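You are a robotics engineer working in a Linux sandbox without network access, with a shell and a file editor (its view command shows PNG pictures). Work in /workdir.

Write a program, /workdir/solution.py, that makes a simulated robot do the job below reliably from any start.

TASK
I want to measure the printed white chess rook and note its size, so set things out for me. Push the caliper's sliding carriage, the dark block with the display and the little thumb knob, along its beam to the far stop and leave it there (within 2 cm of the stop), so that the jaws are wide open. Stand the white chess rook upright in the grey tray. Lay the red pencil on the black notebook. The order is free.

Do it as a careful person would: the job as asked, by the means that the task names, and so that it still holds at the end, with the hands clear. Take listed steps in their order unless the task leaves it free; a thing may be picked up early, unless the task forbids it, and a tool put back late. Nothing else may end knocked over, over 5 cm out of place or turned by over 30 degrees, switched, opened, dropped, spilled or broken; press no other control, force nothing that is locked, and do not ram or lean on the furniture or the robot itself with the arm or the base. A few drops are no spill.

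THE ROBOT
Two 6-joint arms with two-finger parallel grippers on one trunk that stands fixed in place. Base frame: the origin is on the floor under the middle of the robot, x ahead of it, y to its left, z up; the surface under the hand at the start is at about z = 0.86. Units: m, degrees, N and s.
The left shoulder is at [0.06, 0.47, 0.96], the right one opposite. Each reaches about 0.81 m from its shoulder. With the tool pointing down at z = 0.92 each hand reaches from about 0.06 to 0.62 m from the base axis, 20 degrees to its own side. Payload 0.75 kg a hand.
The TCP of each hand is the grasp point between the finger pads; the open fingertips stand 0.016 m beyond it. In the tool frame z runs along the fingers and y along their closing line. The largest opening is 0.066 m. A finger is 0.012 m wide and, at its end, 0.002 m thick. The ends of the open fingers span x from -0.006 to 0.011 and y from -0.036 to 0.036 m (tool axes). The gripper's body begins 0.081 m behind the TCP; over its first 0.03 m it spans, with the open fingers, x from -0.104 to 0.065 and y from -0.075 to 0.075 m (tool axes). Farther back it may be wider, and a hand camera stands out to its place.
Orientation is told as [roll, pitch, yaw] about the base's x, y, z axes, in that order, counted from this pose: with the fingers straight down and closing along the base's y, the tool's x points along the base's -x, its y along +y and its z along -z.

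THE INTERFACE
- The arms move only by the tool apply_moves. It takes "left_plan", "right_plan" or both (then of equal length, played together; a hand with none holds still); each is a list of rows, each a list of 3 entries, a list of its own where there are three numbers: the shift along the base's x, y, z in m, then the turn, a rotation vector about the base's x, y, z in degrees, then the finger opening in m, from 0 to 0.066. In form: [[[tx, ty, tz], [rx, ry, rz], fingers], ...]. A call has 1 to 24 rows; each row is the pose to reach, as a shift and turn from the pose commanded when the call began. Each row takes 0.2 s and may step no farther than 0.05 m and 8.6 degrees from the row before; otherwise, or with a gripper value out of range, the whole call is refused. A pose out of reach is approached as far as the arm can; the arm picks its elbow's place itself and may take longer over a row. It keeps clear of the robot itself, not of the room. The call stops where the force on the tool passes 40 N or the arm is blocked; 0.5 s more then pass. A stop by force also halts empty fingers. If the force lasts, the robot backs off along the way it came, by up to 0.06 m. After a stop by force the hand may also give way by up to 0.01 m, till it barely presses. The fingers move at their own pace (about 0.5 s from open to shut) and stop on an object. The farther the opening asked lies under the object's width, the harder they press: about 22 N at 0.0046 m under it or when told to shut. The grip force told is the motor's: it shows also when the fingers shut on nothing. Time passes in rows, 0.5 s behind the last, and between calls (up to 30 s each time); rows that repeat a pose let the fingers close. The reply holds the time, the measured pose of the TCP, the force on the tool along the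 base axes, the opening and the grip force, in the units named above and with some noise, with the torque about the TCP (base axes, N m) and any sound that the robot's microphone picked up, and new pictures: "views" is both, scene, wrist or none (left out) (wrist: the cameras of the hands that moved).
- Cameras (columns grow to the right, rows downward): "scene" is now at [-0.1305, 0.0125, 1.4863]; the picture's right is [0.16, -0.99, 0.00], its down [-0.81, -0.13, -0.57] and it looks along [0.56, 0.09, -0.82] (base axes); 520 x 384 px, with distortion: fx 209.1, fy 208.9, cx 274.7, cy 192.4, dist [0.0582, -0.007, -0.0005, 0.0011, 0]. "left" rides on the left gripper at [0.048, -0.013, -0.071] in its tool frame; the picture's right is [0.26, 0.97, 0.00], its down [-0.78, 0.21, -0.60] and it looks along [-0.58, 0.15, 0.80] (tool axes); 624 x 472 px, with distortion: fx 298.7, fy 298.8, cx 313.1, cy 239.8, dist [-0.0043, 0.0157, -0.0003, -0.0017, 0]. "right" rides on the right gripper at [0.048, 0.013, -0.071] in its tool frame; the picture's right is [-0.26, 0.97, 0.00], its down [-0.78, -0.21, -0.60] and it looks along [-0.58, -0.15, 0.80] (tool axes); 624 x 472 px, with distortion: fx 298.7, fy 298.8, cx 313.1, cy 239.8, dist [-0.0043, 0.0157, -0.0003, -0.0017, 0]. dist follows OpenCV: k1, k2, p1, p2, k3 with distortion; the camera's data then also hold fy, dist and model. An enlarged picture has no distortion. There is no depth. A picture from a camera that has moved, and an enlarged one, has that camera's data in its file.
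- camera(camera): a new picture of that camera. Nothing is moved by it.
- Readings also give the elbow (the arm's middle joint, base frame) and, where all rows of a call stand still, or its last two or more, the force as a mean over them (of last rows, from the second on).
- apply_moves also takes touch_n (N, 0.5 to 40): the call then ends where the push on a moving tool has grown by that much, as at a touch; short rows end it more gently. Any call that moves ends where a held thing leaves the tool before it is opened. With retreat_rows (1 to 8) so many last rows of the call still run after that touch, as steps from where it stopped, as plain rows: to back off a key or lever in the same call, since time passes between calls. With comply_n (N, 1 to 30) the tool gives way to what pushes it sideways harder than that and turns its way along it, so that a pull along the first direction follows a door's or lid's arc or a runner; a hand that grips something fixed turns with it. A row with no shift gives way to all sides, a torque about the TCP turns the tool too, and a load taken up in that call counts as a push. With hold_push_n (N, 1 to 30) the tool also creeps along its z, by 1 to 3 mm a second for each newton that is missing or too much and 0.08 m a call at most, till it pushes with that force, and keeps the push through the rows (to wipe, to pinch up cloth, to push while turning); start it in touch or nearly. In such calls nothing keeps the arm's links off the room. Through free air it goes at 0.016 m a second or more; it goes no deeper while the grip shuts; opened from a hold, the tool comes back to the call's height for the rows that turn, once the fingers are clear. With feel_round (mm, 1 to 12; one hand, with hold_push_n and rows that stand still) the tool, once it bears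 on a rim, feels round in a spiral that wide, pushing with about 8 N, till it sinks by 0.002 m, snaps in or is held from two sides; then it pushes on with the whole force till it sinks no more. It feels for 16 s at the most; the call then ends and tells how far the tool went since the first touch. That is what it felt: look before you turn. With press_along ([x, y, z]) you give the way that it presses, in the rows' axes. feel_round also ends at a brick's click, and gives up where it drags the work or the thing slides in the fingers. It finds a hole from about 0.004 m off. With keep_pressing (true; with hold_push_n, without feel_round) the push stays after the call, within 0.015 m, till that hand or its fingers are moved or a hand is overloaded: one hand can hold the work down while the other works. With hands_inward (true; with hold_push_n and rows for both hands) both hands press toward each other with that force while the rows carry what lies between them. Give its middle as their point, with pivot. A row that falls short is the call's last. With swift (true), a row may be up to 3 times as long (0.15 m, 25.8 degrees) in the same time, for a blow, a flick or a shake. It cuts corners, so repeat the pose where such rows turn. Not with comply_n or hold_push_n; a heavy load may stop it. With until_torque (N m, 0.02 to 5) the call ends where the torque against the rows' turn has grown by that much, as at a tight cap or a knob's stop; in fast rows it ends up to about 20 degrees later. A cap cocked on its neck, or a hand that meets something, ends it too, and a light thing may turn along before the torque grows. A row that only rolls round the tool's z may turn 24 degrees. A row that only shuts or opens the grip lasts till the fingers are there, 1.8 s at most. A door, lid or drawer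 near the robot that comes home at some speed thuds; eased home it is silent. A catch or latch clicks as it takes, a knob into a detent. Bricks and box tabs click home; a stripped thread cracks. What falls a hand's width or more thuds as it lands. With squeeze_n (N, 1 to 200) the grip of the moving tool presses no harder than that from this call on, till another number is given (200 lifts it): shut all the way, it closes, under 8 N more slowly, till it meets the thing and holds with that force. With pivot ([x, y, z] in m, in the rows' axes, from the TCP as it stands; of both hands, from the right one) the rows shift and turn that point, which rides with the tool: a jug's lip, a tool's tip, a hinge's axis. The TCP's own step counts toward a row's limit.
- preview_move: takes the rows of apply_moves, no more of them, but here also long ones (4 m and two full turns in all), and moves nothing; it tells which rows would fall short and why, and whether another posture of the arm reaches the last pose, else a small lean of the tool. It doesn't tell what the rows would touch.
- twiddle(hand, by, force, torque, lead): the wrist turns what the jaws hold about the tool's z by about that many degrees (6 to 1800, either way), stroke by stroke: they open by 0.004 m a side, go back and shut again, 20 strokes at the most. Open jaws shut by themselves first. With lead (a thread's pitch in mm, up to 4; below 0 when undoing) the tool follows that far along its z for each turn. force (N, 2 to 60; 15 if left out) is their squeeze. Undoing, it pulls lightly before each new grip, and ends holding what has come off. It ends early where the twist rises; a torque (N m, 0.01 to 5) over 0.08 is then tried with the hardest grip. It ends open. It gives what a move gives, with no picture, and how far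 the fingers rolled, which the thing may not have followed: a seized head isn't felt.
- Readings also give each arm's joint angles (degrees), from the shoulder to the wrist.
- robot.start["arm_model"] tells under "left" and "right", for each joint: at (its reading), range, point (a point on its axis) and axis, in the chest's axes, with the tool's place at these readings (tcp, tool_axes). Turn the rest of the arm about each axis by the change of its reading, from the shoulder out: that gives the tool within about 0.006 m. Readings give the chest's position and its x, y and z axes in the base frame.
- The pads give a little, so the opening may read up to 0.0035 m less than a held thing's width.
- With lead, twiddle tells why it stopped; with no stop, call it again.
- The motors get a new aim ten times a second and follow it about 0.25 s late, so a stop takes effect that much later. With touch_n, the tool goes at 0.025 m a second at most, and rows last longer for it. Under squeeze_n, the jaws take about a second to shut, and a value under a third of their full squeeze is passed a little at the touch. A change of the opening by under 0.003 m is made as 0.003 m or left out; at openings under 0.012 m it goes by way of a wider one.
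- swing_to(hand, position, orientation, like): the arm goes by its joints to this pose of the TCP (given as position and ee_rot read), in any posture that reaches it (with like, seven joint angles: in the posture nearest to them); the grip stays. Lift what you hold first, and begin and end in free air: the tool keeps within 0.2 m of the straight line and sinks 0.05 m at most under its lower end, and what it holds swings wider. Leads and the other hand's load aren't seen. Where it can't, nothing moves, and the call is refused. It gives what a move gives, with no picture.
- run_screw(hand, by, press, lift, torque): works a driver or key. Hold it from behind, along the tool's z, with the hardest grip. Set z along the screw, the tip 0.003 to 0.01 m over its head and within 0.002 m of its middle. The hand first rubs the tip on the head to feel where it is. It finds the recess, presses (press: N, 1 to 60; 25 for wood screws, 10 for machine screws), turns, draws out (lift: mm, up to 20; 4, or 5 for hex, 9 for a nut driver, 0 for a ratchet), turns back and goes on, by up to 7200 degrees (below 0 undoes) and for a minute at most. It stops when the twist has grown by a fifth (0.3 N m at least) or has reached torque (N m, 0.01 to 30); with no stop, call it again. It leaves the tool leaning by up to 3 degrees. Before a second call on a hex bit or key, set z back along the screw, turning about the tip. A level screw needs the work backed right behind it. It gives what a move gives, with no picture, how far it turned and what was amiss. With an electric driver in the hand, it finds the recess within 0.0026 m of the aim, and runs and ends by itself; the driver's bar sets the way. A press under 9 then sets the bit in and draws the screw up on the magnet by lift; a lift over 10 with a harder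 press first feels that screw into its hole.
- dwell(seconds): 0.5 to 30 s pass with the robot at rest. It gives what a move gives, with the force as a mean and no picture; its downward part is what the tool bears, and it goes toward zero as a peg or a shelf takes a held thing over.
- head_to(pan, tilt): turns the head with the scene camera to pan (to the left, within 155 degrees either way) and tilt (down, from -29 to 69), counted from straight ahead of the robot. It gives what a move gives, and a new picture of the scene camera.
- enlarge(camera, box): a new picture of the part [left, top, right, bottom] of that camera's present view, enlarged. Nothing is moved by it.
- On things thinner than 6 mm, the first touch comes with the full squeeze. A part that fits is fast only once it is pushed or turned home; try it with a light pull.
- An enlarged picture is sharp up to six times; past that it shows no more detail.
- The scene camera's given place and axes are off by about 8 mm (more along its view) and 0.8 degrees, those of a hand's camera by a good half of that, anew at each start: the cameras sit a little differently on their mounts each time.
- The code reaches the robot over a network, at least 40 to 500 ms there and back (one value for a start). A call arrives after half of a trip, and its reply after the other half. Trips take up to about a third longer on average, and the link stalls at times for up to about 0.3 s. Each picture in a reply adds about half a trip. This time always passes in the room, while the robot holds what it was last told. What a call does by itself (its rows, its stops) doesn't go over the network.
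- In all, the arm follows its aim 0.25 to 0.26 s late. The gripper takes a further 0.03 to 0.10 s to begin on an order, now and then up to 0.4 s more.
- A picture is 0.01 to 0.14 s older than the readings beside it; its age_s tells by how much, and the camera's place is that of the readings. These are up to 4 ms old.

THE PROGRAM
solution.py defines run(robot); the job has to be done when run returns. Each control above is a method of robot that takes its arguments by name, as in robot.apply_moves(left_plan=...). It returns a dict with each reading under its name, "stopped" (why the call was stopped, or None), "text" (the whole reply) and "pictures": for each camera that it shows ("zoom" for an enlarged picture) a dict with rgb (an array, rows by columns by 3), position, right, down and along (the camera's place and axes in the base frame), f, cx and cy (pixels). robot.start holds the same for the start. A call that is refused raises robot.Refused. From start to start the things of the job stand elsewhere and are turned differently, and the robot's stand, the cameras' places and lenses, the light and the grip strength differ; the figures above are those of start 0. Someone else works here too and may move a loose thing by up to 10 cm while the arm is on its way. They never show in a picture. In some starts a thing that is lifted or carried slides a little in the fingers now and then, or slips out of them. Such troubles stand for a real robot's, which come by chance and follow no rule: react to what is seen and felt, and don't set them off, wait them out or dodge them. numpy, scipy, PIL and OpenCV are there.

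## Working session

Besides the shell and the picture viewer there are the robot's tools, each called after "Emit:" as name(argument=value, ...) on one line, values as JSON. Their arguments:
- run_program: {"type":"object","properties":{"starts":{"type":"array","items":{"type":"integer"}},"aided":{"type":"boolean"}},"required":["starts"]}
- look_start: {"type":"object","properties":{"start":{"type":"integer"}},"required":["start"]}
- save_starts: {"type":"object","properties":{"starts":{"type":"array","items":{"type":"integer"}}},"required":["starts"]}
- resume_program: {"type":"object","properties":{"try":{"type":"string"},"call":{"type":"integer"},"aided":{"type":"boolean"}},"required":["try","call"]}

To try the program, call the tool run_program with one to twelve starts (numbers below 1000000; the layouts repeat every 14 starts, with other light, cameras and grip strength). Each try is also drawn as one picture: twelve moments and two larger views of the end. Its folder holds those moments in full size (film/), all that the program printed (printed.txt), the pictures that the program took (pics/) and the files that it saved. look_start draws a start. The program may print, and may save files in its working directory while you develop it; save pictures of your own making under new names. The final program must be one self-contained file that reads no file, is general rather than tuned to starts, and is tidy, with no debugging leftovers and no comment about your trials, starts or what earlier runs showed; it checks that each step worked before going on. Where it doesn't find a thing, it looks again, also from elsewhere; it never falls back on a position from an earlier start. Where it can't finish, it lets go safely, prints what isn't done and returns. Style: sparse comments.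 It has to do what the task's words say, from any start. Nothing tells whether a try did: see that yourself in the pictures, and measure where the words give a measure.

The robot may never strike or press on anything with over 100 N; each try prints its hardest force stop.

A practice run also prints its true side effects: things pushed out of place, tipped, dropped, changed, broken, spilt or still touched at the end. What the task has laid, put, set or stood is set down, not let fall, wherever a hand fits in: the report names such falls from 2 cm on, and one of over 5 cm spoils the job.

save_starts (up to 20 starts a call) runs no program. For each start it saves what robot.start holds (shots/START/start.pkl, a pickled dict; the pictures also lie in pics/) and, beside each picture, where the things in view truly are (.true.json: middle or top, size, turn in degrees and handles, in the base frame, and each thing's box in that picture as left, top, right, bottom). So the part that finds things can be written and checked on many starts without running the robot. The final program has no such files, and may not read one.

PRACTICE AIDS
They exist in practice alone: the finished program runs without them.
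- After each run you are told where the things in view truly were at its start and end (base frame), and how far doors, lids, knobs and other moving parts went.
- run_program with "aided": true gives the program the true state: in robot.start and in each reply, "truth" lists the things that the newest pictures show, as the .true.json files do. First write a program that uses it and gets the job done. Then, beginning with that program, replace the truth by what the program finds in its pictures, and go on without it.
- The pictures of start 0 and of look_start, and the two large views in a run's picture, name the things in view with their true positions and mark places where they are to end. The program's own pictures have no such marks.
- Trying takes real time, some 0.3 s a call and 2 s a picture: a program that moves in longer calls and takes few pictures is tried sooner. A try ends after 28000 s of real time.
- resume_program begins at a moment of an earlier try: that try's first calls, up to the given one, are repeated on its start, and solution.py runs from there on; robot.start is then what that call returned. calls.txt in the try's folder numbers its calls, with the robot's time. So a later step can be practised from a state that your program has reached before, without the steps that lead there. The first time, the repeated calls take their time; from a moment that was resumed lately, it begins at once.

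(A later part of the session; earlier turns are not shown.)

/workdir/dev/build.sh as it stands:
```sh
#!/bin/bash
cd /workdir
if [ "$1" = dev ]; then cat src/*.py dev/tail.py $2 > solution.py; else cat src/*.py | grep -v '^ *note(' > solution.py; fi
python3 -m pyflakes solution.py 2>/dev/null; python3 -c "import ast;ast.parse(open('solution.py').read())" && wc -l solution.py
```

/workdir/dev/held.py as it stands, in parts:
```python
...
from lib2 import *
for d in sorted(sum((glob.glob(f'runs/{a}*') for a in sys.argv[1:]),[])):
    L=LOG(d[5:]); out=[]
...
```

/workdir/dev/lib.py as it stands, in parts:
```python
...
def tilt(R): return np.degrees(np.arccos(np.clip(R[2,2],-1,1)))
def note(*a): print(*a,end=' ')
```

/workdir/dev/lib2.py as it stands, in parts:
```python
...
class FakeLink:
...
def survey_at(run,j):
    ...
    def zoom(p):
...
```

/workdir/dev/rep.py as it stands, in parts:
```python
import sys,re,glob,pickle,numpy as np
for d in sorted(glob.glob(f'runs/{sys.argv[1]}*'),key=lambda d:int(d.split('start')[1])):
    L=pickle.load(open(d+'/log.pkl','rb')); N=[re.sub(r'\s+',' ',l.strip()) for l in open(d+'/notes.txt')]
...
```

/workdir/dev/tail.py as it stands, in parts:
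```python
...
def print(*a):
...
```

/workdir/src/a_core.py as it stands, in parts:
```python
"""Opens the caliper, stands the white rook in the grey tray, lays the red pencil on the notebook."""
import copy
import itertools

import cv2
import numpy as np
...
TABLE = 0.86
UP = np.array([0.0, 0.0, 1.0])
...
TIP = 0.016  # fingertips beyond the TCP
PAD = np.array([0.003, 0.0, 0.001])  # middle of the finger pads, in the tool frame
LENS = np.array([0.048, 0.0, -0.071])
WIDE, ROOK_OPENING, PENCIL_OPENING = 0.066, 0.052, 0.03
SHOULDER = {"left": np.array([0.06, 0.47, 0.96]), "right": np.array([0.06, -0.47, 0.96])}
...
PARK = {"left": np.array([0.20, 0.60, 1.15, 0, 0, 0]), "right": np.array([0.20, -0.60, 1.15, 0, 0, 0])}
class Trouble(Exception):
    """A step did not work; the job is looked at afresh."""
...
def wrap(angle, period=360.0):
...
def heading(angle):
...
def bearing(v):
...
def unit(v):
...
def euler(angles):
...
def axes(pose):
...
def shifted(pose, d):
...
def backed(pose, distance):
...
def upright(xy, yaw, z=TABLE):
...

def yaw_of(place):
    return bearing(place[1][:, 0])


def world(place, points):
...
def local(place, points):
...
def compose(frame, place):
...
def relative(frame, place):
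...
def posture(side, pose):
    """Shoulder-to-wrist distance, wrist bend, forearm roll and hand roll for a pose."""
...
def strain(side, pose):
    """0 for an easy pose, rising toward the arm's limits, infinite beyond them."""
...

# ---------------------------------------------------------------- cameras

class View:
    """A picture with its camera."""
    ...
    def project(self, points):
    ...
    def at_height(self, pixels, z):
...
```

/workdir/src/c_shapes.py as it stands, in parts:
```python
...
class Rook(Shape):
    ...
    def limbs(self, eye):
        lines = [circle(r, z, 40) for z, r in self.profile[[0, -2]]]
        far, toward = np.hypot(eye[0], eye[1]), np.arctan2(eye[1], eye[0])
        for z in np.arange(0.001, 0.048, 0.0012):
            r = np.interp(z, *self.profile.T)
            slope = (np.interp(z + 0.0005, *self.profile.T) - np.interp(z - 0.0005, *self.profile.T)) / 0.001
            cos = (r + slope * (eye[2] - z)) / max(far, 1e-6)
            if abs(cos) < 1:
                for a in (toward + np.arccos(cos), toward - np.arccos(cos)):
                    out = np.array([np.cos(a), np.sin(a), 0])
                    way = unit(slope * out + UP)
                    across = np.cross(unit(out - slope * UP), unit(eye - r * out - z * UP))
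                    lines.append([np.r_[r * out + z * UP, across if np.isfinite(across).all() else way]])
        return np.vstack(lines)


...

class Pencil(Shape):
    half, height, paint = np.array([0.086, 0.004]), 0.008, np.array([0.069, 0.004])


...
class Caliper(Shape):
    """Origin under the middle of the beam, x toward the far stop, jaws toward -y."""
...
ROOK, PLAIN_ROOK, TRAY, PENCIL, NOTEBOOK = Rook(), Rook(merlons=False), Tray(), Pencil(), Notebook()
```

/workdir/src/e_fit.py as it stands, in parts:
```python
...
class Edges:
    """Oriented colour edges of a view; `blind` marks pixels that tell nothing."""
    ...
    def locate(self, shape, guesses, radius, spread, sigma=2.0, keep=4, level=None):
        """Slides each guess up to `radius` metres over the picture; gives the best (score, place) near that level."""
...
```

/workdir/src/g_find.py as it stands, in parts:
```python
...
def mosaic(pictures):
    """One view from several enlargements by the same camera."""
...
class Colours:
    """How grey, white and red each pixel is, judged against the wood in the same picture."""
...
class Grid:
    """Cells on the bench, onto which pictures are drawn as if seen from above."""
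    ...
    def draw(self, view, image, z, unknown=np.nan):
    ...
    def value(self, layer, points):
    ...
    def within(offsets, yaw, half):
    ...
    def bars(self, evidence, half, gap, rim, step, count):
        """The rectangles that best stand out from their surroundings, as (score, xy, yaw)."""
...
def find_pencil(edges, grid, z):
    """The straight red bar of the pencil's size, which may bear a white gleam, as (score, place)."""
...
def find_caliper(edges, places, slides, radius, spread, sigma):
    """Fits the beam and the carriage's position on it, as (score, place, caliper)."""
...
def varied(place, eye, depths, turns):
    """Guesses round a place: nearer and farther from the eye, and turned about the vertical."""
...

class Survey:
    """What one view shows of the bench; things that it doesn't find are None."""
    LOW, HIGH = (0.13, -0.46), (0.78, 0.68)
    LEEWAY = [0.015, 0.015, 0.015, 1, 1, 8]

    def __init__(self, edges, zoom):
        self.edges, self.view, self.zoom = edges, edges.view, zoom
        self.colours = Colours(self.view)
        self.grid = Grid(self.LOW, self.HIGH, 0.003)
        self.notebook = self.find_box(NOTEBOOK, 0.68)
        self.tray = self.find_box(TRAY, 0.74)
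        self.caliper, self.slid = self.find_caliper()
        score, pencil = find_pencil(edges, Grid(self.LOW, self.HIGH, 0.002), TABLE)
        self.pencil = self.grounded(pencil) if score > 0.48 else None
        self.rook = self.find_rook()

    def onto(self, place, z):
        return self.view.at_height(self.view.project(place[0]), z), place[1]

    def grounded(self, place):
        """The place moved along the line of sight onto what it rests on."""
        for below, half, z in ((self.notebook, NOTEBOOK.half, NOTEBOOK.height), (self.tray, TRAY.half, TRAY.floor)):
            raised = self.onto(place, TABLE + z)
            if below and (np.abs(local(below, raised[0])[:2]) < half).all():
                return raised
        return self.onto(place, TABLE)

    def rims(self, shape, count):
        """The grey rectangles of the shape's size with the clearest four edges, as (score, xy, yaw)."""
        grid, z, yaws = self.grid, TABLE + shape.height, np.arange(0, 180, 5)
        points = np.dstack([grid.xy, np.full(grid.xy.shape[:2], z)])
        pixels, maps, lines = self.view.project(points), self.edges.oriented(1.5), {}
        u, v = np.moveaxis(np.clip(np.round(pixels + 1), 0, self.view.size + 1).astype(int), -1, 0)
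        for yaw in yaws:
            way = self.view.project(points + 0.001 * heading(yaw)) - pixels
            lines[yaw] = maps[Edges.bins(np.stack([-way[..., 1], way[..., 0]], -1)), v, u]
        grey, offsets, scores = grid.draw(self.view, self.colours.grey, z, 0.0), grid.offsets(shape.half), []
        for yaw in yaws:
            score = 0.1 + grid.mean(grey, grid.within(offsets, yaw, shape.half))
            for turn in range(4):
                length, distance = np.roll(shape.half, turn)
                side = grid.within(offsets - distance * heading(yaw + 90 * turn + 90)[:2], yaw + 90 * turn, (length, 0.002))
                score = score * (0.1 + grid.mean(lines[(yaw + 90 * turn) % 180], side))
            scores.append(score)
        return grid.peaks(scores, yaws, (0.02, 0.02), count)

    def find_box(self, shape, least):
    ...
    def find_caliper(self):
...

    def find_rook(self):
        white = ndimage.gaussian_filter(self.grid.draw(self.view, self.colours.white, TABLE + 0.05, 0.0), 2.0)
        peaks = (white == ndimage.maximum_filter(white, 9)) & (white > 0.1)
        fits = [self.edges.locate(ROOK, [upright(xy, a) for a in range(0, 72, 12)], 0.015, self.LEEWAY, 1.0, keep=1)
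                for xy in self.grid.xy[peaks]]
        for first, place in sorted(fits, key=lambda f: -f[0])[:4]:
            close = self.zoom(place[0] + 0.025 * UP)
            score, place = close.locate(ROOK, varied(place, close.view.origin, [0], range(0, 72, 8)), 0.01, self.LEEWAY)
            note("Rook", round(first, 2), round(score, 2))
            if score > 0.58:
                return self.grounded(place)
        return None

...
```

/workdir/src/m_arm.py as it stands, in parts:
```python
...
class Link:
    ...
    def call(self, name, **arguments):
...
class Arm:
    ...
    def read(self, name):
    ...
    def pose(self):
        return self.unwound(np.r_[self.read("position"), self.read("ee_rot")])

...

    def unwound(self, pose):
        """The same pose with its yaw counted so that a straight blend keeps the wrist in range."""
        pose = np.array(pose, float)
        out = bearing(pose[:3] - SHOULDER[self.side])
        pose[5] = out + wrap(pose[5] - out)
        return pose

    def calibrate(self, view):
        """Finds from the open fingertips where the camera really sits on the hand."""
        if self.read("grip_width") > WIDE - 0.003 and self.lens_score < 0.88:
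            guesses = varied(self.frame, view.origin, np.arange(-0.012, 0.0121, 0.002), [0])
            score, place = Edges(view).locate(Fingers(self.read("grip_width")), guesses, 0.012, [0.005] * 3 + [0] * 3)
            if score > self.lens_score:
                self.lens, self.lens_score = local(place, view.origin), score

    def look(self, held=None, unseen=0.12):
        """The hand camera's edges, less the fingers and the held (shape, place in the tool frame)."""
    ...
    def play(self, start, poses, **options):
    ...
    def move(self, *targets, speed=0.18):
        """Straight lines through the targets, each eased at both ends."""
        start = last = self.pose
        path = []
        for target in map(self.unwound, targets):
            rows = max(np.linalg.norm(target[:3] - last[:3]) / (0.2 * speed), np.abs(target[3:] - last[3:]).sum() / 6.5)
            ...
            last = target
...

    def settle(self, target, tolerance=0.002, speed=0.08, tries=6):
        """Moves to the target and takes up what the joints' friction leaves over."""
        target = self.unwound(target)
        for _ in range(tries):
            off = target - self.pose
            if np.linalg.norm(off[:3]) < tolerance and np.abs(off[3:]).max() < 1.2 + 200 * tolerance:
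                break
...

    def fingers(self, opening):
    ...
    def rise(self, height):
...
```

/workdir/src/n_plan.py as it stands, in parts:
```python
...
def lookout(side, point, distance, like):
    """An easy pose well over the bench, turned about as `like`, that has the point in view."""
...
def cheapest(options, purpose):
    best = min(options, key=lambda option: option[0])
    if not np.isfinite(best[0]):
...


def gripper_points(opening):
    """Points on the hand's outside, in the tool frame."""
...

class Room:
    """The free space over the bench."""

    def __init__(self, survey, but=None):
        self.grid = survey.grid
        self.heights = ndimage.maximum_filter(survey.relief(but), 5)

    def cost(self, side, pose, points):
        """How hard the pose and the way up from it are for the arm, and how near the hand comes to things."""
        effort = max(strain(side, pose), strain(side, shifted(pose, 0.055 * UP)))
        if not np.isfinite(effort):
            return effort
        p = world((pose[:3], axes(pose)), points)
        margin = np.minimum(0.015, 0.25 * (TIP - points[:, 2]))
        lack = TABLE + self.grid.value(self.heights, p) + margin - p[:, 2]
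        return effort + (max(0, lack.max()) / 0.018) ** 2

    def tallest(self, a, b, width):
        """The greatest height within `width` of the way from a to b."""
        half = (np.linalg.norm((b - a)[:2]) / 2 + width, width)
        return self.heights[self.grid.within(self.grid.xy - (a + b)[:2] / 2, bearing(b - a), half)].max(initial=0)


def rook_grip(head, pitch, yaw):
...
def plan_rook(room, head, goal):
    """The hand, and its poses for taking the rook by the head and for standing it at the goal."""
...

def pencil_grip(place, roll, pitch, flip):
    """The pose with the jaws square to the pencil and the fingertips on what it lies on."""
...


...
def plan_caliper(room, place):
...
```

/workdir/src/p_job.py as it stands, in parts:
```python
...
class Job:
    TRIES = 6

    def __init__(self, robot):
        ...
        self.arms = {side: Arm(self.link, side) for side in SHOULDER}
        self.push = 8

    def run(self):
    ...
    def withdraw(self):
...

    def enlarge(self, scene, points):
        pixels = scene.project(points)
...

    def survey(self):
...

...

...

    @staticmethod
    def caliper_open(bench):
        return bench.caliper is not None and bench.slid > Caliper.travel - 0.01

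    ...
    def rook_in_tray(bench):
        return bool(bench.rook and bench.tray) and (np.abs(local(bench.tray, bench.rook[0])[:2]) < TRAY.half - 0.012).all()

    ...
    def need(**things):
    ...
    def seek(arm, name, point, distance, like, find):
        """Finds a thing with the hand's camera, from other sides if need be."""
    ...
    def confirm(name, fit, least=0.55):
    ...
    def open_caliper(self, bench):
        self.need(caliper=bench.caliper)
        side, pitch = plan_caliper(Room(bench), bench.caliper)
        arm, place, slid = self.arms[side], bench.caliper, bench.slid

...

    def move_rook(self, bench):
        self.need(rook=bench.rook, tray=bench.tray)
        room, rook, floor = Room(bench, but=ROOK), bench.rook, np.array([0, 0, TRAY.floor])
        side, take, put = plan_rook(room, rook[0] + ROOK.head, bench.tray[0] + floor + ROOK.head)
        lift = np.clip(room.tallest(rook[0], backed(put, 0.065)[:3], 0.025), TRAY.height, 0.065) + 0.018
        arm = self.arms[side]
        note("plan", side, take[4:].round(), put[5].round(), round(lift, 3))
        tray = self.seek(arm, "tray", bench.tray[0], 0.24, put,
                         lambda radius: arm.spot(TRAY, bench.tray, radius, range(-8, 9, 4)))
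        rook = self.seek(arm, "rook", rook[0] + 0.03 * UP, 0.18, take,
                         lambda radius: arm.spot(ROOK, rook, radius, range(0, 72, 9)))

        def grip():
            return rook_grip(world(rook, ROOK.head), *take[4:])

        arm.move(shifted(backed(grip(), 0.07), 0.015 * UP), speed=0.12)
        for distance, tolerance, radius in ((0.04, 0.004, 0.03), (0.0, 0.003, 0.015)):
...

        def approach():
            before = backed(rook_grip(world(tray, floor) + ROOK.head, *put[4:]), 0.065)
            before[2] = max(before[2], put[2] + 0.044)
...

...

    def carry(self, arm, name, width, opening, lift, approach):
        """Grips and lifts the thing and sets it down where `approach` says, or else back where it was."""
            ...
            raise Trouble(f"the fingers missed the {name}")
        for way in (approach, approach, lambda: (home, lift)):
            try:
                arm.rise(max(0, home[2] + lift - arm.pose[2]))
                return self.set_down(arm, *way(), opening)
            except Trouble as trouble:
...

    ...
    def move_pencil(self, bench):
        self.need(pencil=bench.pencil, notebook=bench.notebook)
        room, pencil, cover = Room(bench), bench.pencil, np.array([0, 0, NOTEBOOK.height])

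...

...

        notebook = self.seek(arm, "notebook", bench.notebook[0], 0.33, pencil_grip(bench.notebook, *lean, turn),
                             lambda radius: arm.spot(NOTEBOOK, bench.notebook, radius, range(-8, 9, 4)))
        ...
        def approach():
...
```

```bash
cd /workdir; cp solution.py dev/sol_011.py; python3 dev/end.py 011; python3 dev/held.py 011
```

```text
start2 139 rook [4 5] 0 pen [ 2 14] [0.61, 0.61, 0.57, 0.81, 0.73] []
011_start2 76:rook tilt0 dz48 off[ 16 -19  15] w0.0238; 118:ncil tilt16 dz35 off[-1  1 13] w0.0056Traceback (most recent call last):
  File "/workdir/dev/end.py", line 5, in <module>
    run=d[5:]; L=LOG(run); j=len(L)-1; T={n:truth(run,j,n) for n in('chess rook','parts tray','pencil','notebook')}
                 ~~~^^^^^
  File "/workdir/dev/lib2.py", line 4, in LOG
    def LOG(run): return pickle.load(open(f'/workdir/runs/{run}/log.pkl','rb'))
                                     ~~~~^^^^^^^^^^^^^^^^^^^^^^^^^^^^^^^^^^^^^
FileNotFoundError: [Errno 2] No such file or directory: '/workdir/runs/011_start28/log.pkl'
Traceback (most recent call last):
  File "/workdir/dev/held.py", line 4, in <module>
    L=LOG(d[5:]); out=[]
  File "/workdir/dev/lib2.py", line 4, in LOG
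    def LOG(run): return pickle.load(open(f'/workdir/runs/{run}/log.pkl','rb'))
                                     ~~~~^^^^^^^^^^^^^^^^^^^^^^^^^^^^^^^^^^^^^
FileNotFoundError: [Errno 2] No such file or directory: '/workdir/runs/011_start28/log.pkl'
```

```bash
cd /workdir && sed -i "s#glob.glob(f'runs/{a}\*') for a#[p[:-8] for p in glob.glob(f'runs/{a}*/log.pkl')] for a#" dev/end.py dev/held.py && sed -i "s#glob.glob(f'runs/{sys.argv\[1\]}\*')#[p[:-8] for p in glob.glob(f'runs/{sys.argv[1]}*/log.pkl')]#" dev/rep.py; python3 dev/end.py 011; python3 dev/held.py 011
```

```text
start2 139 rook [4 5] 0 pen [ 2 14] [0.61, 0.61, 0.57, 0.81, 0.73] []
start29 119 rook [0 0] 0 pen [ 3 -9] [0.75, 0.7, 0.57, 0.74, 0.74] []
start31 138 rook [-2  5] 0 pen [-2  8] [0.07, 0.74, 0.68, 0.84, 0.74] ['[62] the rook is no longer where it was.']
start33 126 rook [-5  2] 0 pen [11  9] [0.73, 0.81, 0.62, 0.77, 0.74] []
start34 134 rook [-6 -5] 0 pen [-2 -4] [0.14, 0.68, 0.55, 0.8, 0.74] ['[58] the rook is no longer where it was.']
start35 139 rook [1 0] 0 pen [-3  6] [0.7, 0.74, 0.64, 0.78, 0.73] ['[94] the pencil has moved.']
start37 120 rook [-5  4] 0 pen [ 3 23] [0.74, 0.74, 0.57, 0.82, 0.76] []
start38 140 rook [1 2] 0 pen [1 2] [0.34, 0.62, 0.61, 0.8, 0.75] ['[57] the rook is no longer where it was.']
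start39 123 rook [-5 -2] 0 pen [-1  0] [0.77, 0.72, 0.72, 0.8, 0.77] []
start40 117 rook [4 3] 0 pen [0 3] [0.75, 0.73, 0.62, 0.81, 0.73] []
011_start2 76:rook tilt0 dz48 off[ 16 -19  15] w0.0238; 118:ncil tilt16 dz35 off[-1  1 13] w0.0056
011_start29 70:rook tilt4 dz50 off[13  3 13] w0.0235; 103:ncil tilt20 dz18 off[ 4 -2 13] w0.0054
011_start31 88:ncil tilt4 dz13 off[12  2 13] w0.0059; 122:rook tilt1 dz49 off[ 9  0 20] w0.0231
011_start33 66:rook tilt4 dz51 off[17  6 17] w0.0224; 109:ncil tilt7 dz16 off[15 -1 12] w0.0061
011_start34 83:ncil tilt9 dz15 off[ 3  3 13] w0.0059; 118:rook tilt1 dz48 off[12 -2 20] w0.0232
011_start35 71:rook tilt0 dz48 off[13 -3 17] w0.0237; 120:ncil tilt2 dz11 off[-1  0 13] w0.0059
011_start37 67:rook tilt3 dz50 off[ 13 -10  17] w0.0232; 101:ncil tilt16 dz23 off[-3  2 12] w0.0055
011_start38 86:ncil tilt11 dz34 off[ 5  1 13] w0.0059; 124:rook tilt6 dz52 off[14  1  8] w0.0239
011_start39 67:rook tilt0 dz48 off[12 -1 17] w0.0233; 104:ncil tilt3 dz15 off[ 0 -2 13] w0.0061
011_start40 66:rook tilt0 dz49 off[14  7 15] w0.0236; 100:ncil tilt6 dz14 off[-11  -3  13] w0.0061
```

```bash
cd /workdir && python3 - <<'E'
s=open('/workdir/src/a_core.py').read()
s=s.replace("import copy\n","")
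s=s.replace('''def yaw_of(place):''','''def lying(xy, yaw, z=TABLE):
    """The place of the rook on its side, with its middle over xy and its head toward yaw."""
    return np.r_[xy[:2], z + 0.0175] - 0.025 * heading(yaw), euler([0, 95.3, yaw])


def stands(place):
    return place[1][2, 2] > 0.9


def yaw_of(place):''')
open('/workdir/src/a_core.py','w').write(s)

s=open('/workdir/src/c_shapes.py').read()
s=s.replace("for z, r in self.profile[[0, -2]]]","for z, r in self.profile[[0, -2] if self.turns else [0, -2, -1]]]")
s=s.replace('''                    way = unit(slope * out + UP)
''','').replace("across if np.isfinite(across).all() else way]","across]")
open('/workdir/src/c_shapes.py','w').write(s)

s=open('/workdir/src/g_find.py').read()
old=s[s.index("class Survey:"):s.index("    def onto(")]
new='''class Survey:
    """What the pictures show of the bench; things that they don't show are None."""
    LOW, HIGH = (0.13, -0.46), (0.78, 0.68)
    LEEWAY = [0.015, 0.015, 0.015, 1, 1, 8]

    def __init__(self, edges, zoom):
        self.grid = Grid(self.LOW, self.HIGH, 0.003)
        self.notebook = self.tray = self.caliper = self.slid = self.pencil = self.rook = None
        self.search(edges, zoom)
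        self.skyline = self.find_heights()

    @property
    def complete(self):
        return all((self.notebook, self.tray, self.caliper, self.pencil, self.rook))

    def search(self, edges, zoom):
        """Looks in this view for what is still missing."""
        self.edges, self.view, self.colours = edges, edges.view, Colours(edges.view)
        self.notebook = self.notebook or self.find_box(NOTEBOOK, 0.66)
        self.tray = self.tray or self.find_box(TRAY, 0.7)
        if not self.caliper:
            self.caliper, self.slid = self.find_caliper()
        self.pencil = self.pencil or self.find_pencil()
        self.rook = self.rook or self.find_rook(zoom) or self.find_fallen_rook(zoom)

'''
s=s.replace(old,new)
old=s[s.index("    def onto("):s.index("    def rims(")]
new='''    def onto(self, place, z):
        return self.view.at_height(self.view.project(place[0]), z), place[1]

    def grounded(self, place, height=0.0):
        """The place moved along the line of sight till it is this high over what the thing rests on."""
        for below, half, z in ((self.notebook, NOTEBOOK.half, NOTEBOOK.height), (self.tray, TRAY.half, TRAY.floor)):
            raised = self.onto(place, TABLE + z + height)
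            if below and (np.abs(local(below, raised[0])[:2]) < half).all():
                return raised
        return self.onto(place, TABLE + height)

'''
s=s.replace(old,new)
old=s[s.index("    def find_rook(self):"):]
new='''    def find_pencil(self):
        score, pencil = find_pencil(self.edges, Grid(self.LOW, self.HIGH, 0.002), TABLE)
        note("Pencil", round(score, 2))
        return self.grounded(pencil) if score > 0.48 else None

    def white_spots(self, height):
        white = self.grid.draw(self.view, self.colours.white * ~self.edges.blind, TABLE + height, 0.0)
        white = ndimage.gaussian_filter(white, 2.0)
        return self.grid.xy[(white == ndimage.maximum_filter(white, 9)) & (white > 0.1)]

    def find_rook(self, zoom):
        fits = [self.edges.locate(ROOK, [upright(xy, a) for a in range(0, 72, 12)], 0.015, self.LEEWAY, 1.0, keep=1)
                for xy in self.white_spots(0.05)]
        for first, place in sorted(fits, key=lambda f: -f[0])[:4]:
            close = zoom(place[0] + 0.025 * UP)
            score, place = close.locate(ROOK, varied(place, close.view.origin, [0], range(0, 72, 8)), 0.01, self.LEEWAY)
            note("Rook", round(first, 2), round(score, 2))
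            if score > 0.6:
                return self.grounded(place)
        return None

    def find_fallen_rook(self, zoom):
        white = self.grid.draw(self.view, self.colours.white * ~self.edges.blind, TABLE + 0.024, 0.0)
        fits = []
        for fill, xy, _ in self.grid.bars(white, np.array([0.024, 0.007]), 0.011, 0.009, 15, 5):
            close = zoom(np.r_[xy, TABLE + 0.02])
            if self.tray:
                close.blind |= TRAY.screen(close.view, self.tray, xy)
            fits.append(close.locate(PLAIN_ROOK, [lying(xy, a) for a in range(0, 360, 10)], 0.022, self.LEEWAY, 3.0, keep=6))
            note("Fallen", round(fill, 2), round(fits[-1][0], 2), xy.round(3))
        score, place = max(fits, key=lambda f: f[0])
        return self.grounded(place, 0.0175) if score > 0.6 else None

    def find_heights(self):
        """How tall something may be at each cell, for all that this view tells."""
        foreign = ndimage.binary_fill_holes(ndimage.binary_closing(self.colours.foreign, iterations=2))
        layers = [self.grid.draw(self.view, foreign, TABLE + z, 0.0) > 0.5 for z in np.arange(0.004, 0.1, 0.004)]
        off_bench = np.cumprod(layers[0] | (self.grid.draw(self.view, self.edges.blind, TABLE, 1.0) > 0), 0)
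        return 0.004 * np.cumprod(layers, 0).sum(0) * (1 - off_bench)

    def relief(self, but_rook=False):
        """The heights, with those of the known things put right."""
        heights = self.skyline.copy()

        def fill(place, half, height, centre=(0, 0, 0)):
            if place:
                heights[self.grid.within(self.grid.xy - world(place, centre)[:2], yaw_of(place), half)] = height

        if self.rook and stands(self.rook):
            fill(self.rook, ROOK.half + 0.006, 0.0)
        else:
            fill(self.rook, (0.036, 0.025), 0.0, (0, 0, 0.027))
        fill(self.notebook, NOTEBOOK.half + 0.006, NOTEBOOK.height)
        fill(self.caliper, Caliper.half + 0.006, Caliper.height)
        fill(self.tray, TRAY.half + 0.006, TRAY.height)
        fill(self.tray, TRAY.half - 0.006, TRAY.floor)
        if not but_rook:
            fill(self.rook, ROOK.half + 0.006, ROOK.height, (0, 0, 0.027))
        return heights
'''
s=s.replace(old,new)
open('/workdir/src/g_find.py','w').write(s)

s=open('/workdir/src/c_shapes.py').read()
s=s.replace('''

class Pencil(Shape):''','''
    def screen(self, view, place, xy):
        """The pixels in which the near walls hide a thing at xy, if that is inside the tray."""
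        mask = np.zeros(view.rgb.shape[:2], np.uint8)
        corners, eye = self.half * np.array([(1, 1), (-1, 1), (-1, -1), (1, -1)]), local(place, view.origin)[:2]
        if (np.abs(local(place, np.r_[xy[:2], TABLE])[:2]) < self.half).all():
            for a, b in zip(corners, np.roll(corners, 1, 0)):
                if (eye - a) @ (a + b) > 0:
                    wall = world(place, [(*a, 0), (*a, self.height + 0.002), (*b, self.height + 0.002), (*b, 0)])
                    cv2.fillConvexPoly(mask, view.project(wall).astype(np.int32), 1)
        return mask > 0


class Pencil(Shape):''')
open('/workdir/src/c_shapes.py','w').write(s)

s=open('/workdir/src/n_plan.py').read()
old=s[s.index("class Room:"):s.index("    def tallest(")]
new='''class Room:
    """The free space over the bench, and the (hand, pose) pairs that have been tried in it."""

    def __init__(self, survey, tried, but_rook=False):
        self.grid, self.tried = survey.grid, tried
        self.heights = ndimage.maximum_filter(survey.relief(but_rook), 5)

    def cost(self, side, pose, points):
        """How hard the pose and the way up from it are for the arm, and how near the hand comes to things."""
        effort = max(strain(side, pose), strain(side, shifted(pose, 0.055 * UP)))
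        if not np.isfinite(effort):
            return effort
        repeats = sum(hand == side and np.linalg.norm(old[:3] - pose[:3]) < 0.025 and np.abs(wrap(old - pose)[3:]).max() < 16
                      for hand, old in self.tried)
        p = world((pose[:3], axes(pose)), points)
        margin = np.minimum(0.015, 0.25 * (TIP - points[:, 2]))
        lack = TABLE + self.grid.value(self.heights, p) + margin - p[:, 2]
        return effort + 0.7 * repeats + (max(0, lack.max()) / 0.018) ** 2

'''
s=s.replace(old,new)
old=s[s.index("def pencil_grip("):]
new='''def side_grip(place, pitch, spin):
    """The pose with the fingertips on the rook's head; pitch and spin count as if the rook stood."""
    angles = Rotation.from_matrix(place[1] @ euler([0, pitch, spin])).as_euler("xyz", degrees=True)
    pose = np.r_[world(place, ROOK.head), angles]
    return shifted(pose, -axes(pose) @ [PAD[0], 0, 0.008])


def plan_righting(room, rook):
    """The hand, its (pitch, spin) on the fallen rook, and a pose that stands it on a free spot, or lays it handier."""
    points, options = gripper_points(SIDE_OPENING), []
    spots = [np.array([x, y, TABLE]) for x in np.arange(0.25, 0.52, 0.045) for y in np.arange(-0.4, 0.4, 0.05)]
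    spots = [spot for spot in spots if room.tallest(spot, spot, 0.045) < 0.006]
    for side, pitch in itertools.product(SHOULDER, [sign * p for sign in (1, -1) for p in (50, 57, 64, 80, 95, 110, 125)]):
        level = 0 if pitch < 0 else 180
        cost, spin = min((room.cost(side, side_grip(rook, pitch, level + lean), points) + (lean / 25) ** 2, level + lean)
                         for lean in range(-40, 41, 10))
        if not np.isfinite(cost):
            continue
        near = sorted(spots, key=lambda s: np.linalg.norm(s - rook[0]) + 2 * max(0.5, np.linalg.norm(s - SHOULDER[side])))
        for spot in near[:8]:
            out = bearing(spot - SHOULDER[side])
            ends = [(side_grip(lying(spot, out + 180 + turn), pitch, level), 4 + (turn / 60) ** 2) for turn in range(-60, 61, 20)]
            for slant, turn in itertools.product((0, 6, 12) if abs(pitch) < 70 else (), range(-160, 161, 20)):
                place = spot + ROOK.half[0] * np.sin(np.radians(slant)) * UP, euler([0, -slant * np.sign(pitch), out + turn])
                ends.append((side_grip(place, pitch, 0), (slant / 10) ** 2))
            options += [(cost + more + room.cost(side, end, points) + (np.linalg.norm(spot - rook[0]) / 0.25) ** 2,
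                         side, (pitch, spin), end) for end, more in ends]
    note("righting", round(cheapest(options, "the fallen rook")[0], 1))
    return cheapest(options, "the fallen rook")[1:]


'''+old
s=s.replace(old,new)
s=s.replace('''    best = min(options, key=lambda option: option[0])''','''    best = min(options, key=lambda option: option[0], default=(np.inf,))''')
open('/workdir/src/n_plan.py','w').write(s)
s=open('/workdir/src/a_core.py').read()
s=s.replace("WIDE, ROOK_OPENING, PENCIL_OPENING = 0.066, 0.052, 0.03","WIDE, ROOK_OPENING, SIDE_OPENING, PENCIL_OPENING = 0.066, 0.052, 0.044, 0.03")
open('/workdir/src/a_core.py','w').write(s)
E
cat > dev/t23.py <<'E'
from lib2 import *
import lib; lib.note=lambda *a:None
rng=np.random.default_rng(0)
for run in ('011_start29','011_start40'):
    S=Survey(*survey_at(run,55)); r0=S.rook; room=Room(S,[],True)
    for k in range(10):
        xy=r0[0]+(S.tray[0]-r0[0])*rng.uniform(0,0.5)+rng.normal(0,0.015,3); yaw=k*36-180
        rook=lying(xy,yaw); t=time.time(); out=[]
        for step in range(3):
            lib.note=lambda *a:out.append(a[1])
            try: side,(pitch,spin),end=plan_righting(room,rook)
            except Trouble: out.append('none'); break
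            take=side_grip(rook,pitch,spin)
            def unw(p): p=p.copy(); o=bearing(p[:3]-SHOULDER[side]); p[5]=o+wrap(p[5]-o); return p
            a,b=unw(shifted(take,0.07*UP)),unw(shifted(end,0.05*UP))
            path=max(strain(side,a+(b-a)*s) for s in np.linspace(0,1,12))
            rook=compose((end[:3],axes(end)),relative((take[:3],axes(take)),rook))
            out.append(f"{side[0]} {take[3:].round().astype(int)}->{end[:2].round(2)}{end[3:].round().astype(int)} path {path:.1f} tilt {tilt(rook[1]):.0f}|")
            if stands(rook): break
            rook=lying(world(rook,[0,0,0.025]),bearing(rook[1][:,2]))
        print(xy[:2].round(2),yaw,*out,round(time.time()-t))
E
python3 dev/t23.py
```

```text
[0.5  0.04] -180 1.1 l [  0 -45   0]->[0.51 0.05][  0  50 178] path inf tilt 0| 4
[0.51 0.07] -144 1.0 r [  0 -45  36]->[0.43 0.04][  0  50 -85] path inf tilt 0| 4
[0.49 0.01] -108 1.6 r [-13 -38  79]->[0.43 0.05][  0  51 -85] path inf tilt 6| 3
[0.5  0.03] -72 3.1 r [-23 -30 118]->[0.43 0.05][  0  58 -85] path inf tilt 6| 3
[0.5  0.06] -36 5.6 l [  0 -30 -36]->[0.34 0.22][  0 -30  96] path 0.6 tilt 95| 1.3 l [ 0 31 96]->[0.29 0.2 ][  0 -64  51] path 0.7 tilt 0| 4
[ 0.54 -0.04] 0 11.8 r [-11  29 173]->[ 0.38 -0.31][ 0 30 68] path 1.2 tilt 95| 1.2 r [ 14 -45  59]->[ 0.34 -0.34][ 0 50 63] path 0.6 tilt 0| 4
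[0.51 0.02] 36 6.0 l [  30   -1 -142]->[0.42 0.06][  0   0 -49] path 0.5 tilt 95| 1.9 l [ 13 -38 -55]->[0.47 0.05][   0   51 -165] path inf tilt 6| 7
[0.51 0.02] 72 2.2 l [-12  31  67]->[ 0.47 -0.  ][  0 -64  11] path inf tilt 0| 3
[ 0.53 -0.01] 108 1.4 l [  0 -38 -72]->[0.47 0.05][   0   51 -165] path inf tilt 6| 3
[0.51 0.03] 144 1.6 l [ 13 -38 -43]->[0.47 0.05][   0   51 -165] path inf tilt 6| 4
[ 0.47 -0.  ] -180 2.7 l [  23   30 -170]->[0.43 0.1 ][   0  -64 -125] path 0.8 tilt 0| 4
[ 0.43 -0.01] -144 4.2 l [  23   30 -134]->[0.43 0.05][   0  -64 -129] path 0.8 tilt 0| 4
[ 0.43 -0.03] -108 2.7 r [  12   31 -103]->[ 0.25 -0.05][  0 -64 -34] path 0.7 tilt 0| 2
[ 0.48 -0.03] -72 5.5 r [-10 -15 110]->[ 0.42 -0.16][  0 -15  41] path 0.3 tilt 95| 2.0 r [  0 -31  41]->[ 0.43 -0.2 ][  0  58 -84] path 0.6 tilt 6| 4
[ 0.45 -0.04] -36 4.7 r [-10   0 143]->[ 0.42 -0.16][ 0  0 41] path 0.4 tilt 95| 2.0 r [  0 -31  41]->[ 0.43 -0.2 ][  0  58 -84] path 0.6 tilt 6| 4
[ 0.42 -0.  ] 0 6.9 l [  23   27 -167]->[0.33 0.11][  0  30 -53] path 0.8 tilt 95| 4.1 l [  0  15 -53]->[0.38 0.11][  0  15 -49] path 0.0 tilt 95| 4.0 l [  0   0 -49]->[0.37 0.11][  0   0 -49] path 0.0 tilt 95| 7
[ 0.42 -0.01] 36 2.1 l [-23  30  26]->[0.39 0.05][   0  -64 -132] path 1.7 tilt 0| 3
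[ 0.4  -0.03] 72 2.8 l [  14  -45 -117]->[0.39 0.06][ 0 50 48] path inf tilt 0| 3
[0.43 0.  ] 108 1.2 l [  0 -38 -72]->[0.39 0.05][ 0 51 48] path inf tilt 6| 3
[ 0.49 -0.01] 144 2.6 l [ 14 -45 -45]->[0.39 0.06][ 0 50 48] path inf tilt 0| 3
```

```bash
cd /workdir && python3 - <<'E'
s=open('/workdir/src/a_core.py').read()
s=s.replace('''

# ---------------------------------------------------------------- cameras''','''

def unwound(side, pose):
    """The same pose with its yaw counted the way that the wrist reaches it."""
    near = bearing(pose[:3] - SHOULDER[side]) - posture(side, pose)[3]
    return np.r_[pose[:5], near + wrap(pose[5] - near)]


def way(side, start, end, speed):
    """Poses 0.2 s apart on a straight way, eased at both ends; the hand's lean changes by the shortest turn."""
    ends = [unwound(side, pose) for pose in (start, end)]
    a, b = (np.r_[p[:3], Rotation.from_matrix(euler(p[3:]) @ euler([0, 0, -p[5]])).as_rotvec(degrees=True), p[5]] for p in ends)
    rows = max(np.linalg.norm((b - a)[:3]) / (0.2 * speed), (np.linalg.norm((b - a)[3:6]) + abs(b[6] - a[6])) / 6.5)
    t = np.linspace(0, 1, int(1.25 * rows) + 2)[1:, None]
    p = a + (t - 0.25 * np.sin(2 * np.pi * t) / (2 * np.pi)) * (b - a)
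    turns = Rotation.from_rotvec(p[:, 3:6], degrees=True) * Rotation.from_euler("z", p[:, 6:], degrees=True)
    return list(np.c_[p[:, :3], turns.as_euler("xyz", degrees=True)])


# ---------------------------------------------------------------- cameras''')
open('/workdir/src/a_core.py','w').write(s)

s=open('/workdir/src/m_arm.py').read()
s=s.replace('''        return self.unwound(np.r_[self.read("position"), self.read("ee_rot")])''','''        return np.r_[self.read("position"), self.read("ee_rot")]''')
old=s[s.index("    def unwound("):s.index("    def calibrate(")]
s=s.replace(old,'')
old=s[s.index("        start = last = self.pose"):s.index("    def settle(")]
new='''        path = [self.pose]
        for target in targets:
            path += way(self.side, path[-1], target, speed)
        path.append(path[-1])
        for i in range(0, len(path) - 1, 24):
            self.play(path[i], path[i + 1:i + 25])

'''
s=s.replace(old,new)
s=s.replace('''        target = self.unwound(target)
''','').replace("np.abs(off[3:]).max() < 1.2","np.abs(wrap(off[3:])).max() < 1.2")
open('/workdir/src/m_arm.py','w').write(s)

s=open('/workdir/src/n_plan.py').read()
old=s[s.index("def plan_righting("):s.index("def pencil_grip(")]
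new='''def plan_righting(room, rook, lift):
    """The hand, its (pitch, spin) on the fallen rook, and a pose that stands it on a free spot, or lays it handier."""
    points, options = gripper_points(SIDE_OPENING), []
    free = [np.array([x, y, TABLE]) for x in np.arange(0.25, 0.52, 0.05) for y in np.arange(-0.4, 0.4, 0.06)]
    free = [spot for spot in free if room.tallest(spot, spot, 0.045) < 0.006]
    for side in SHOULDER:
        def cost(place, pitch, lean=0):
            return room.cost(side, side_grip(place, pitch, lean + 180 * (pitch > 0)), points) + (lean / 25) ** 2

        spots = sorted(free, key=lambda s: np.linalg.norm(s - rook[0]) + 2 * max(0.48, np.linalg.norm(s - SHOULDER[side])))[:9]
        laid = [lying(spot, yaw) for spot in spots for yaw in range(0, 360, 20)]
        laid = [(4 + 2 * min(cost(place, 57), cost(place, -64)), place) for place in laid]
        for pitch in [sign * p for sign in (1, -1) for p in (50, 57, 64, 80, 95, 110, 125)]:
            take, lean = min((cost(rook, pitch, lean), lean) for lean in range(-40, 41, 10))
            if not np.isfinite(take):
                continue
            ends = [(more, side_grip(place, pitch, 180 * (pitch > 0))) for more, place in laid if more < 8]
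            for spot, slant, yaw in itertools.product(spots, (0, 6, 12) if abs(pitch) < 70 else (), range(0, 360, 20)):
                place = spot + ROOK.half[0] * np.sin(np.radians(slant)) * UP, euler([0, -slant * np.sign(pitch), yaw])
                ends.append(((slant / 10) ** 2, side_grip(place, pitch, 0)))
            options += [(take + more + room.cost(side, end, points) + (np.linalg.norm(end[:3] - rook[0]) / 0.25) ** 2,
                         side, (pitch, lean + 180 * (pitch > 0)), end) for more, end in ends]
    for total, side, grip, end in sorted(options, key=lambda option: option[0])[:200]:
        start, over = (np.r_[pose[:2], rook[0][2] + lift, pose[3:]] for pose in (side_grip(rook, *grip), end))
        if total + max(strain(side, pose) for pose in way(side, start, over, 0.2)) < 30:
            note("righting", round(total, 1))
            return side, grip, end
    raise Trouble("no hand can take up the fallen rook")


'''
s=s.replace(old,new)
open('/workdir/src/n_plan.py','w').write(s)
s=open('/workdir/dev/t23.py').read()
s=s.replace("plan_righting(room,rook)","plan_righting(room,rook,0.09)").replace("a,b=unw(shifted(take,0.07*UP)),unw(shifted(end,0.05*UP))","a,b=shifted(take,0.09*UP),shifted(end,0.06*UP)").replace("max(strain(side,a+(b-a)*s) for s in np.linspace(0,1,12))","max(strain(side,q) for q in way(side,a,b,0.2))")
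s=s.replace("for k in range(10):","print(posture('left',np.array([0.4,0.47,1,0,0,40])))\n    for k in range(10):",1)
open('/workdir/dev/t23.py','w').write(s)
E
python3 dev/t23.py
```

```text
(np.float64(0.4161730409336963), np.float64(77.98786248249027), np.float64(0.0), np.float64(-40.0))
[0.5  0.04] -180 1.1 l [  0 -45   0]->[0.49 0.02][  0  50 180] path 0.6 tilt 0| 5
[0.51 0.07] -144 1.2 r [  0 -45  36]->[0.45 0.02][  0  44 180] path 0.5 tilt 6| 4
[0.49 0.01] -108 2.0 r [-13 -38  79]->[0.45 0.02][  0  51 180] path 0.6 tilt 6| 3
[0.5  0.03] -72 3.7 r [-23 -30 118]->[0.25 0.02][  0  58 -20] path 0.6 tilt 6| 2
[0.5  0.06] -36 4.9 l [  0 -30 -36]->[0.35 0.18][  0 -30 -80] path 0.2 tilt 95| 0.9 l [  0  31 -80]->[0.3  0.19][  0 -64  60] path 0.7 tilt 0| 5
[ 0.54 -0.04] 0 11.3 r [ 11 -29  -7]->[ 0.4  -0.14][  0 -30 100] path 1.3 tilt 95| 1.3 r [  0  31 100]->[ 0.4  -0.27][  0 -64 -80] path 0.7 tilt 0| 5
[0.51 0.02] 36 6.6 l [-30   1  38]->[0.35 0.18][  0   0 -80] path 0.1 tilt 95| 0.9 l [  0  31 -80]->[0.3  0.19][  0 -64  60] path 0.7 tilt 0| 6
[0.51 0.02] 72 2.2 l [  13  -38 -115]->[0.5  0.02][  0  51 180] path 0.6 tilt 6| 2
[ 0.53 -0.01] 108 1.2 l [  0 -38 -72]->[0.5  0.02][  0  51 180] path 0.6 tilt 6| 3
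[0.51 0.03] 144 1.5 l [ 13 -38 -43]->[0.5  0.02][  0  51 180] path 0.6 tilt 6| 4
(np.float64(0.4161730409336963), np.float64(77.98786248249027), np.float64(0.0), np.float64(-40.0))
[ 0.47 -0.  ] -180 2.7 l [  23   30 -170]->[0.4  0.08][   0  -64 -140] path 0.7 tilt 0| 4
[ 0.43 -0.01] -144 4.3 l [  23   30 -134]->[0.4  0.08][   0  -64 -140] path 0.7 tilt 0| 4
[ 0.43 -0.03] -108 2.4 r [  12   31 -103]->[0.34 0.02][  0 -64   0] path 0.9 tilt 0| 2
[ 0.48 -0.03] -72 6.1 r [-10 -15 110]->[0.34 0.01][  0 -15  40] path 0.4 tilt 95| 1.2 l [-14 -45  49]->[0.34 0.07][   0   50 -140] path 0.7 tilt 0| 7
[ 0.45 -0.04] -36 4.9 r [ 10 -14 -40]->[ 0.26 -0.08][  0 -15  60] path 0.3 tilt 95| 0.8 r [ 0 31 60]->[ 0.25 -0.1 ][  0 -64 -40] path 0.7 tilt 0| 7
[ 0.42 -0.  ] 0 7.4 l [-30   1   2]->[0.32 0.03][ 0  0 20] path 0.2 tilt 95| 0.9 l [   0  -45 -160]->[0.3  0.07][   0   50 -120] path 0.8 tilt 0| 4
[ 0.42 -0.01] 36 2.1 l [-23  30  26]->[0.35 0.02][   0  -64 -140] path 0.8 tilt 0| 2
[ 0.4  -0.03] 72 2.8 l [  14  -45 -117]->[0.34 0.02][   0   50 -160] path 0.5 tilt 0| 3
[0.43 0.  ] 108 1.2 l [  0 -38 -72]->[0.4  0.08][ 0 51 40] path 0.4 tilt 6| 2
[ 0.49 -0.01] 144 2.6 l [ 14 -45 -45]->[0.41 0.09][ 0 50 40] path 0.4 tilt 0| 4
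```

```bash
cd /workdir && python3 - <<'E'
s=open('/workdir/src/p_job.py').read()
s=s.replace("        self.push = 8\n","        self.push, self.tried = 8, []\n        self.gazes = itertools.cycle([(6, 45), (11, 49), (2, 42)])\n")
old=s[s.index("    def enlarge(self, scene, points):"):s.index("    @staticmethod\n    def caliper_open")]
new='''    def enlarge(self, camera, view, points):
        pixels = view.project(points)
        low = np.clip(pixels.min(0), 0, view.size - 30)
        box = np.r_[low, np.clip(pixels.max(0), low + 29, view.size)]
        return self.link.call("enlarge", camera=camera, box=[int(v) for v in box])["pictures"]["zoom"]

    def zoom(self, camera, view, point):
        reach = np.linalg.norm(point - view.origin) * np.array([0.17, 0.125, 0]) @ view.axes.T
        close = View(self.enlarge(camera, view, [point - reach, point + reach]))
        close.origin = view.origin
        return Edges(close, unseen=0.4)

    def survey(self):
        """Finds all things with the head's camera, and what that misses with the hands' from above."""
        pan, tilt = next(self.gazes)
        scene = View(self.link.call("head_to", pan=pan, tilt=tilt)["pictures"]["scene"])
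        cuts = np.linspace(Survey.LOW[1], Survey.HIGH[1], 4)
        view = mosaic([self.enlarge("scene", scene, list(itertools.product((Survey.LOW[0], Survey.HIGH[0]), span, [TABLE])))
                       for span in zip(cuts - 0.01, cuts[1:] + 0.01)])
        bench = Survey(Edges(view, view.rgb.max(-1) == 0, unseen=1.0), partial(self.zoom, "scene", scene))
        for side, x, y in self.OUTLOOKS:
            if bench.complete:
                break
            arm = self.arms[side]
            try:
                arm.move(lookout(side, np.array([x, y, TABLE]), 0.36, PARK[side]))
                edges = arm.look(unseen=0.6)
                bench.search(edges, partial(self.zoom, side, edges.view))
            except Trouble as trouble:
                print(f"While looking round, {trouble}.")
            self.withdraw()
        return bench

'''
s=s.replace(old,new)
s=s.replace("    TRIES = 6\n",'''    TRIES = 8
    OUTLOOKS = [("left", 0.56, 0.15), ("right", 0.48, -0.1), ("left", 0.42, 0.38), ("right", 0.36, 0.05)]
''')
s=s.replace('''        return bool(bench.rook and bench.tray) and (np.abs(local(bench.tray, bench.rook[0])[:2]) < TRAY.half - 0.012).all()''',
'''        if not (bench.rook and bench.tray and stands(bench.rook)):
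            return False
        return (np.abs(local(bench.tray, bench.rook[0])[:2]) < TRAY.half - 0.012).all()''')
s=s.replace("plan_caliper(Room(bench), bench.caliper)","plan_caliper(Room(bench, self.tried), bench.caliper)")
s=s.replace("room, pencil, cover = Room(bench), bench.pencil","room, pencil, cover = Room(bench, self.tried), bench.pencil")
s=s.replace('''        notebook = self.seek(arm, "notebook"''','''        self.tried.append((side, grip()))
        notebook = self.seek(arm, "notebook"''')
old=s[s.index("    def move_rook("):s.index("        def approach():\n            before")]
new='''    def move_rook(self, bench):
        self.need(rook=bench.rook)
        room, floor = Room(bench, self.tried, but_rook=True), np.array([0, 0, TRAY.floor])
        if not stands(bench.rook):
            return self.right_rook(room, bench.rook)
        self.need(tray=bench.tray)
        side, take, put = plan_rook(room, bench.rook[0] + ROOK.head, bench.tray[0] + floor + ROOK.head)
        lift = np.clip(room.tallest(bench.rook[0], backed(put, 0.065)[:3], 0.025), TRAY.height, 0.065) + 0.018
        arm = self.arms[side]
        note("plan", side, take[4:].round(), put[5].round(), round(lift, 3))
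        tray = self.seek(arm, "tray", bench.tray[0], 0.24, put,
                         lambda radius: arm.spot(TRAY, bench.tray, radius, range(-8, 9, 4)))
        rook = self.reach_rook(arm, ROOK, bench.rook, lambda place: rook_grip(world(place, ROOK.head), *take[4:]), ROOK_OPENING)
        held = ROOK, relative(arm.frame, rook)

'''
s=s.replace(old,new)
s=s.replace('''            before = backed(rook_grip(''','''            self.tried.append((side, put))
            before = backed(rook_grip(''')
s=s.replace('''    def carry(self''','''    def right_rook(self, room, rook):
        """Stands the fallen rook on a free spot, or first lays it so that a hand can."""
        lift = np.clip(room.tallest(rook[0], rook[0], 0.15), 0.02, 0.05) + 0.04
        side, grip, end = plan_righting(room, rook, lift)
        arm, yaw = self.arms[side], bearing(rook[1][:, 2])
        note("plan", side, grip, side_grip(rook, *grip).round(2), end.round(2))

        def take(place):
            seen = bearing(place[1][:, 2])
            return side_grip((place[0], lying(place[0], yaw + np.clip(wrap(seen - yaw), -12, 12))[1]), *grip)

        self.reach_rook(arm, PLAIN_ROOK, rook, take, SIDE_OPENING)
        self.carry(arm, "rook", 2 * ROOK.profile[-1, 1], SIDE_OPENING, lift, lambda: (end, max(0.03, arm.pose[2] - end[2])))

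    def reach_rook(self, arm, shape, rook, grip, opening):
        """Brings the open fingers round the rook's head, looking on the way; gives its place."""
        self.tried.append((arm.side, grip(rook)))
        turns = range(0, 72, 9) if shape is ROOK else range(-16, 17, 8)
        seen = self.seek(arm, "rook", world(rook, [0, 0, 0.03]), 0.18, grip(rook), partial(arm.spot, shape, rook, turns=turns))
        if np.linalg.norm(seen[0] - rook[0]) > 0.055:
            raise Trouble("the rook has moved")
        pose = grip(seen)
        arm.move(shifted(backed(pose, 0.07), max(0.015, TABLE + 0.1 - backed(pose, 0.07)[2]) * UP), speed=0.12)
        for distance, tolerance, radius in ((0.045, 0.004, 0.03), (0.0, 0.003, 0.015)):
            arm.settle(backed(grip(seen), distance), tolerance, 0.06, 4)
            seen = self.confirm("rook", arm.spot(shape, seen, radius, range(-12, 13, 6)), 0.5)
            arm.opening = opening
        arm.settle(grip(seen))
        return seen

    def carry(self''')
s=s.replace("for way in (approach, approach, lambda: (home, lift)):","for goal in (approach, approach, lambda: (home, lift)):").replace("*way(), opening)","*goal(), opening)")
open('/workdir/src/p_job.py','w').write(s)
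s=open('/workdir/src/a_core.py').read()
s=s.replace("import itertools\n","import itertools\nfrom functools import partial\n")
open('/workdir/src/a_core.py','w').write(s)
E
cat > dev/drop.py <<'E'

# practice only: lets the rook fall once on the way, to get a fallen rook
_carry = Job.carry
def _dropping(self, arm, name, width, opening, lift, approach):
    if name != "rook" or getattr(self, "dropped", False):
        return _carry(self, arm, name, width, opening, lift, approach)
    self.dropped = True
    rng = np.random.default_rng(int(abs(arm.pose[0]) * 1e6))
    arm.fingers(0.0); arm.rise(0.03)
    p = arm.pose; p[3] += rng.choice([-1, 1]) * rng.uniform(25, 40); p[4] -= rng.uniform(10, 25); p[0] -= 0.02; p[2] += 0.02
    arm.move(p); arm.fingers(0.066)
    raise Trouble("practice drop")
Job.carry = _dropping
Job.caliper_open = staticmethod(lambda b: True)
Job.pencil_on_notebook = staticmethod(lambda b: True)
Job.TRIES = 5
E
dev/build.sh dev dev/drop.py
```

```text
1393 solution.py
```

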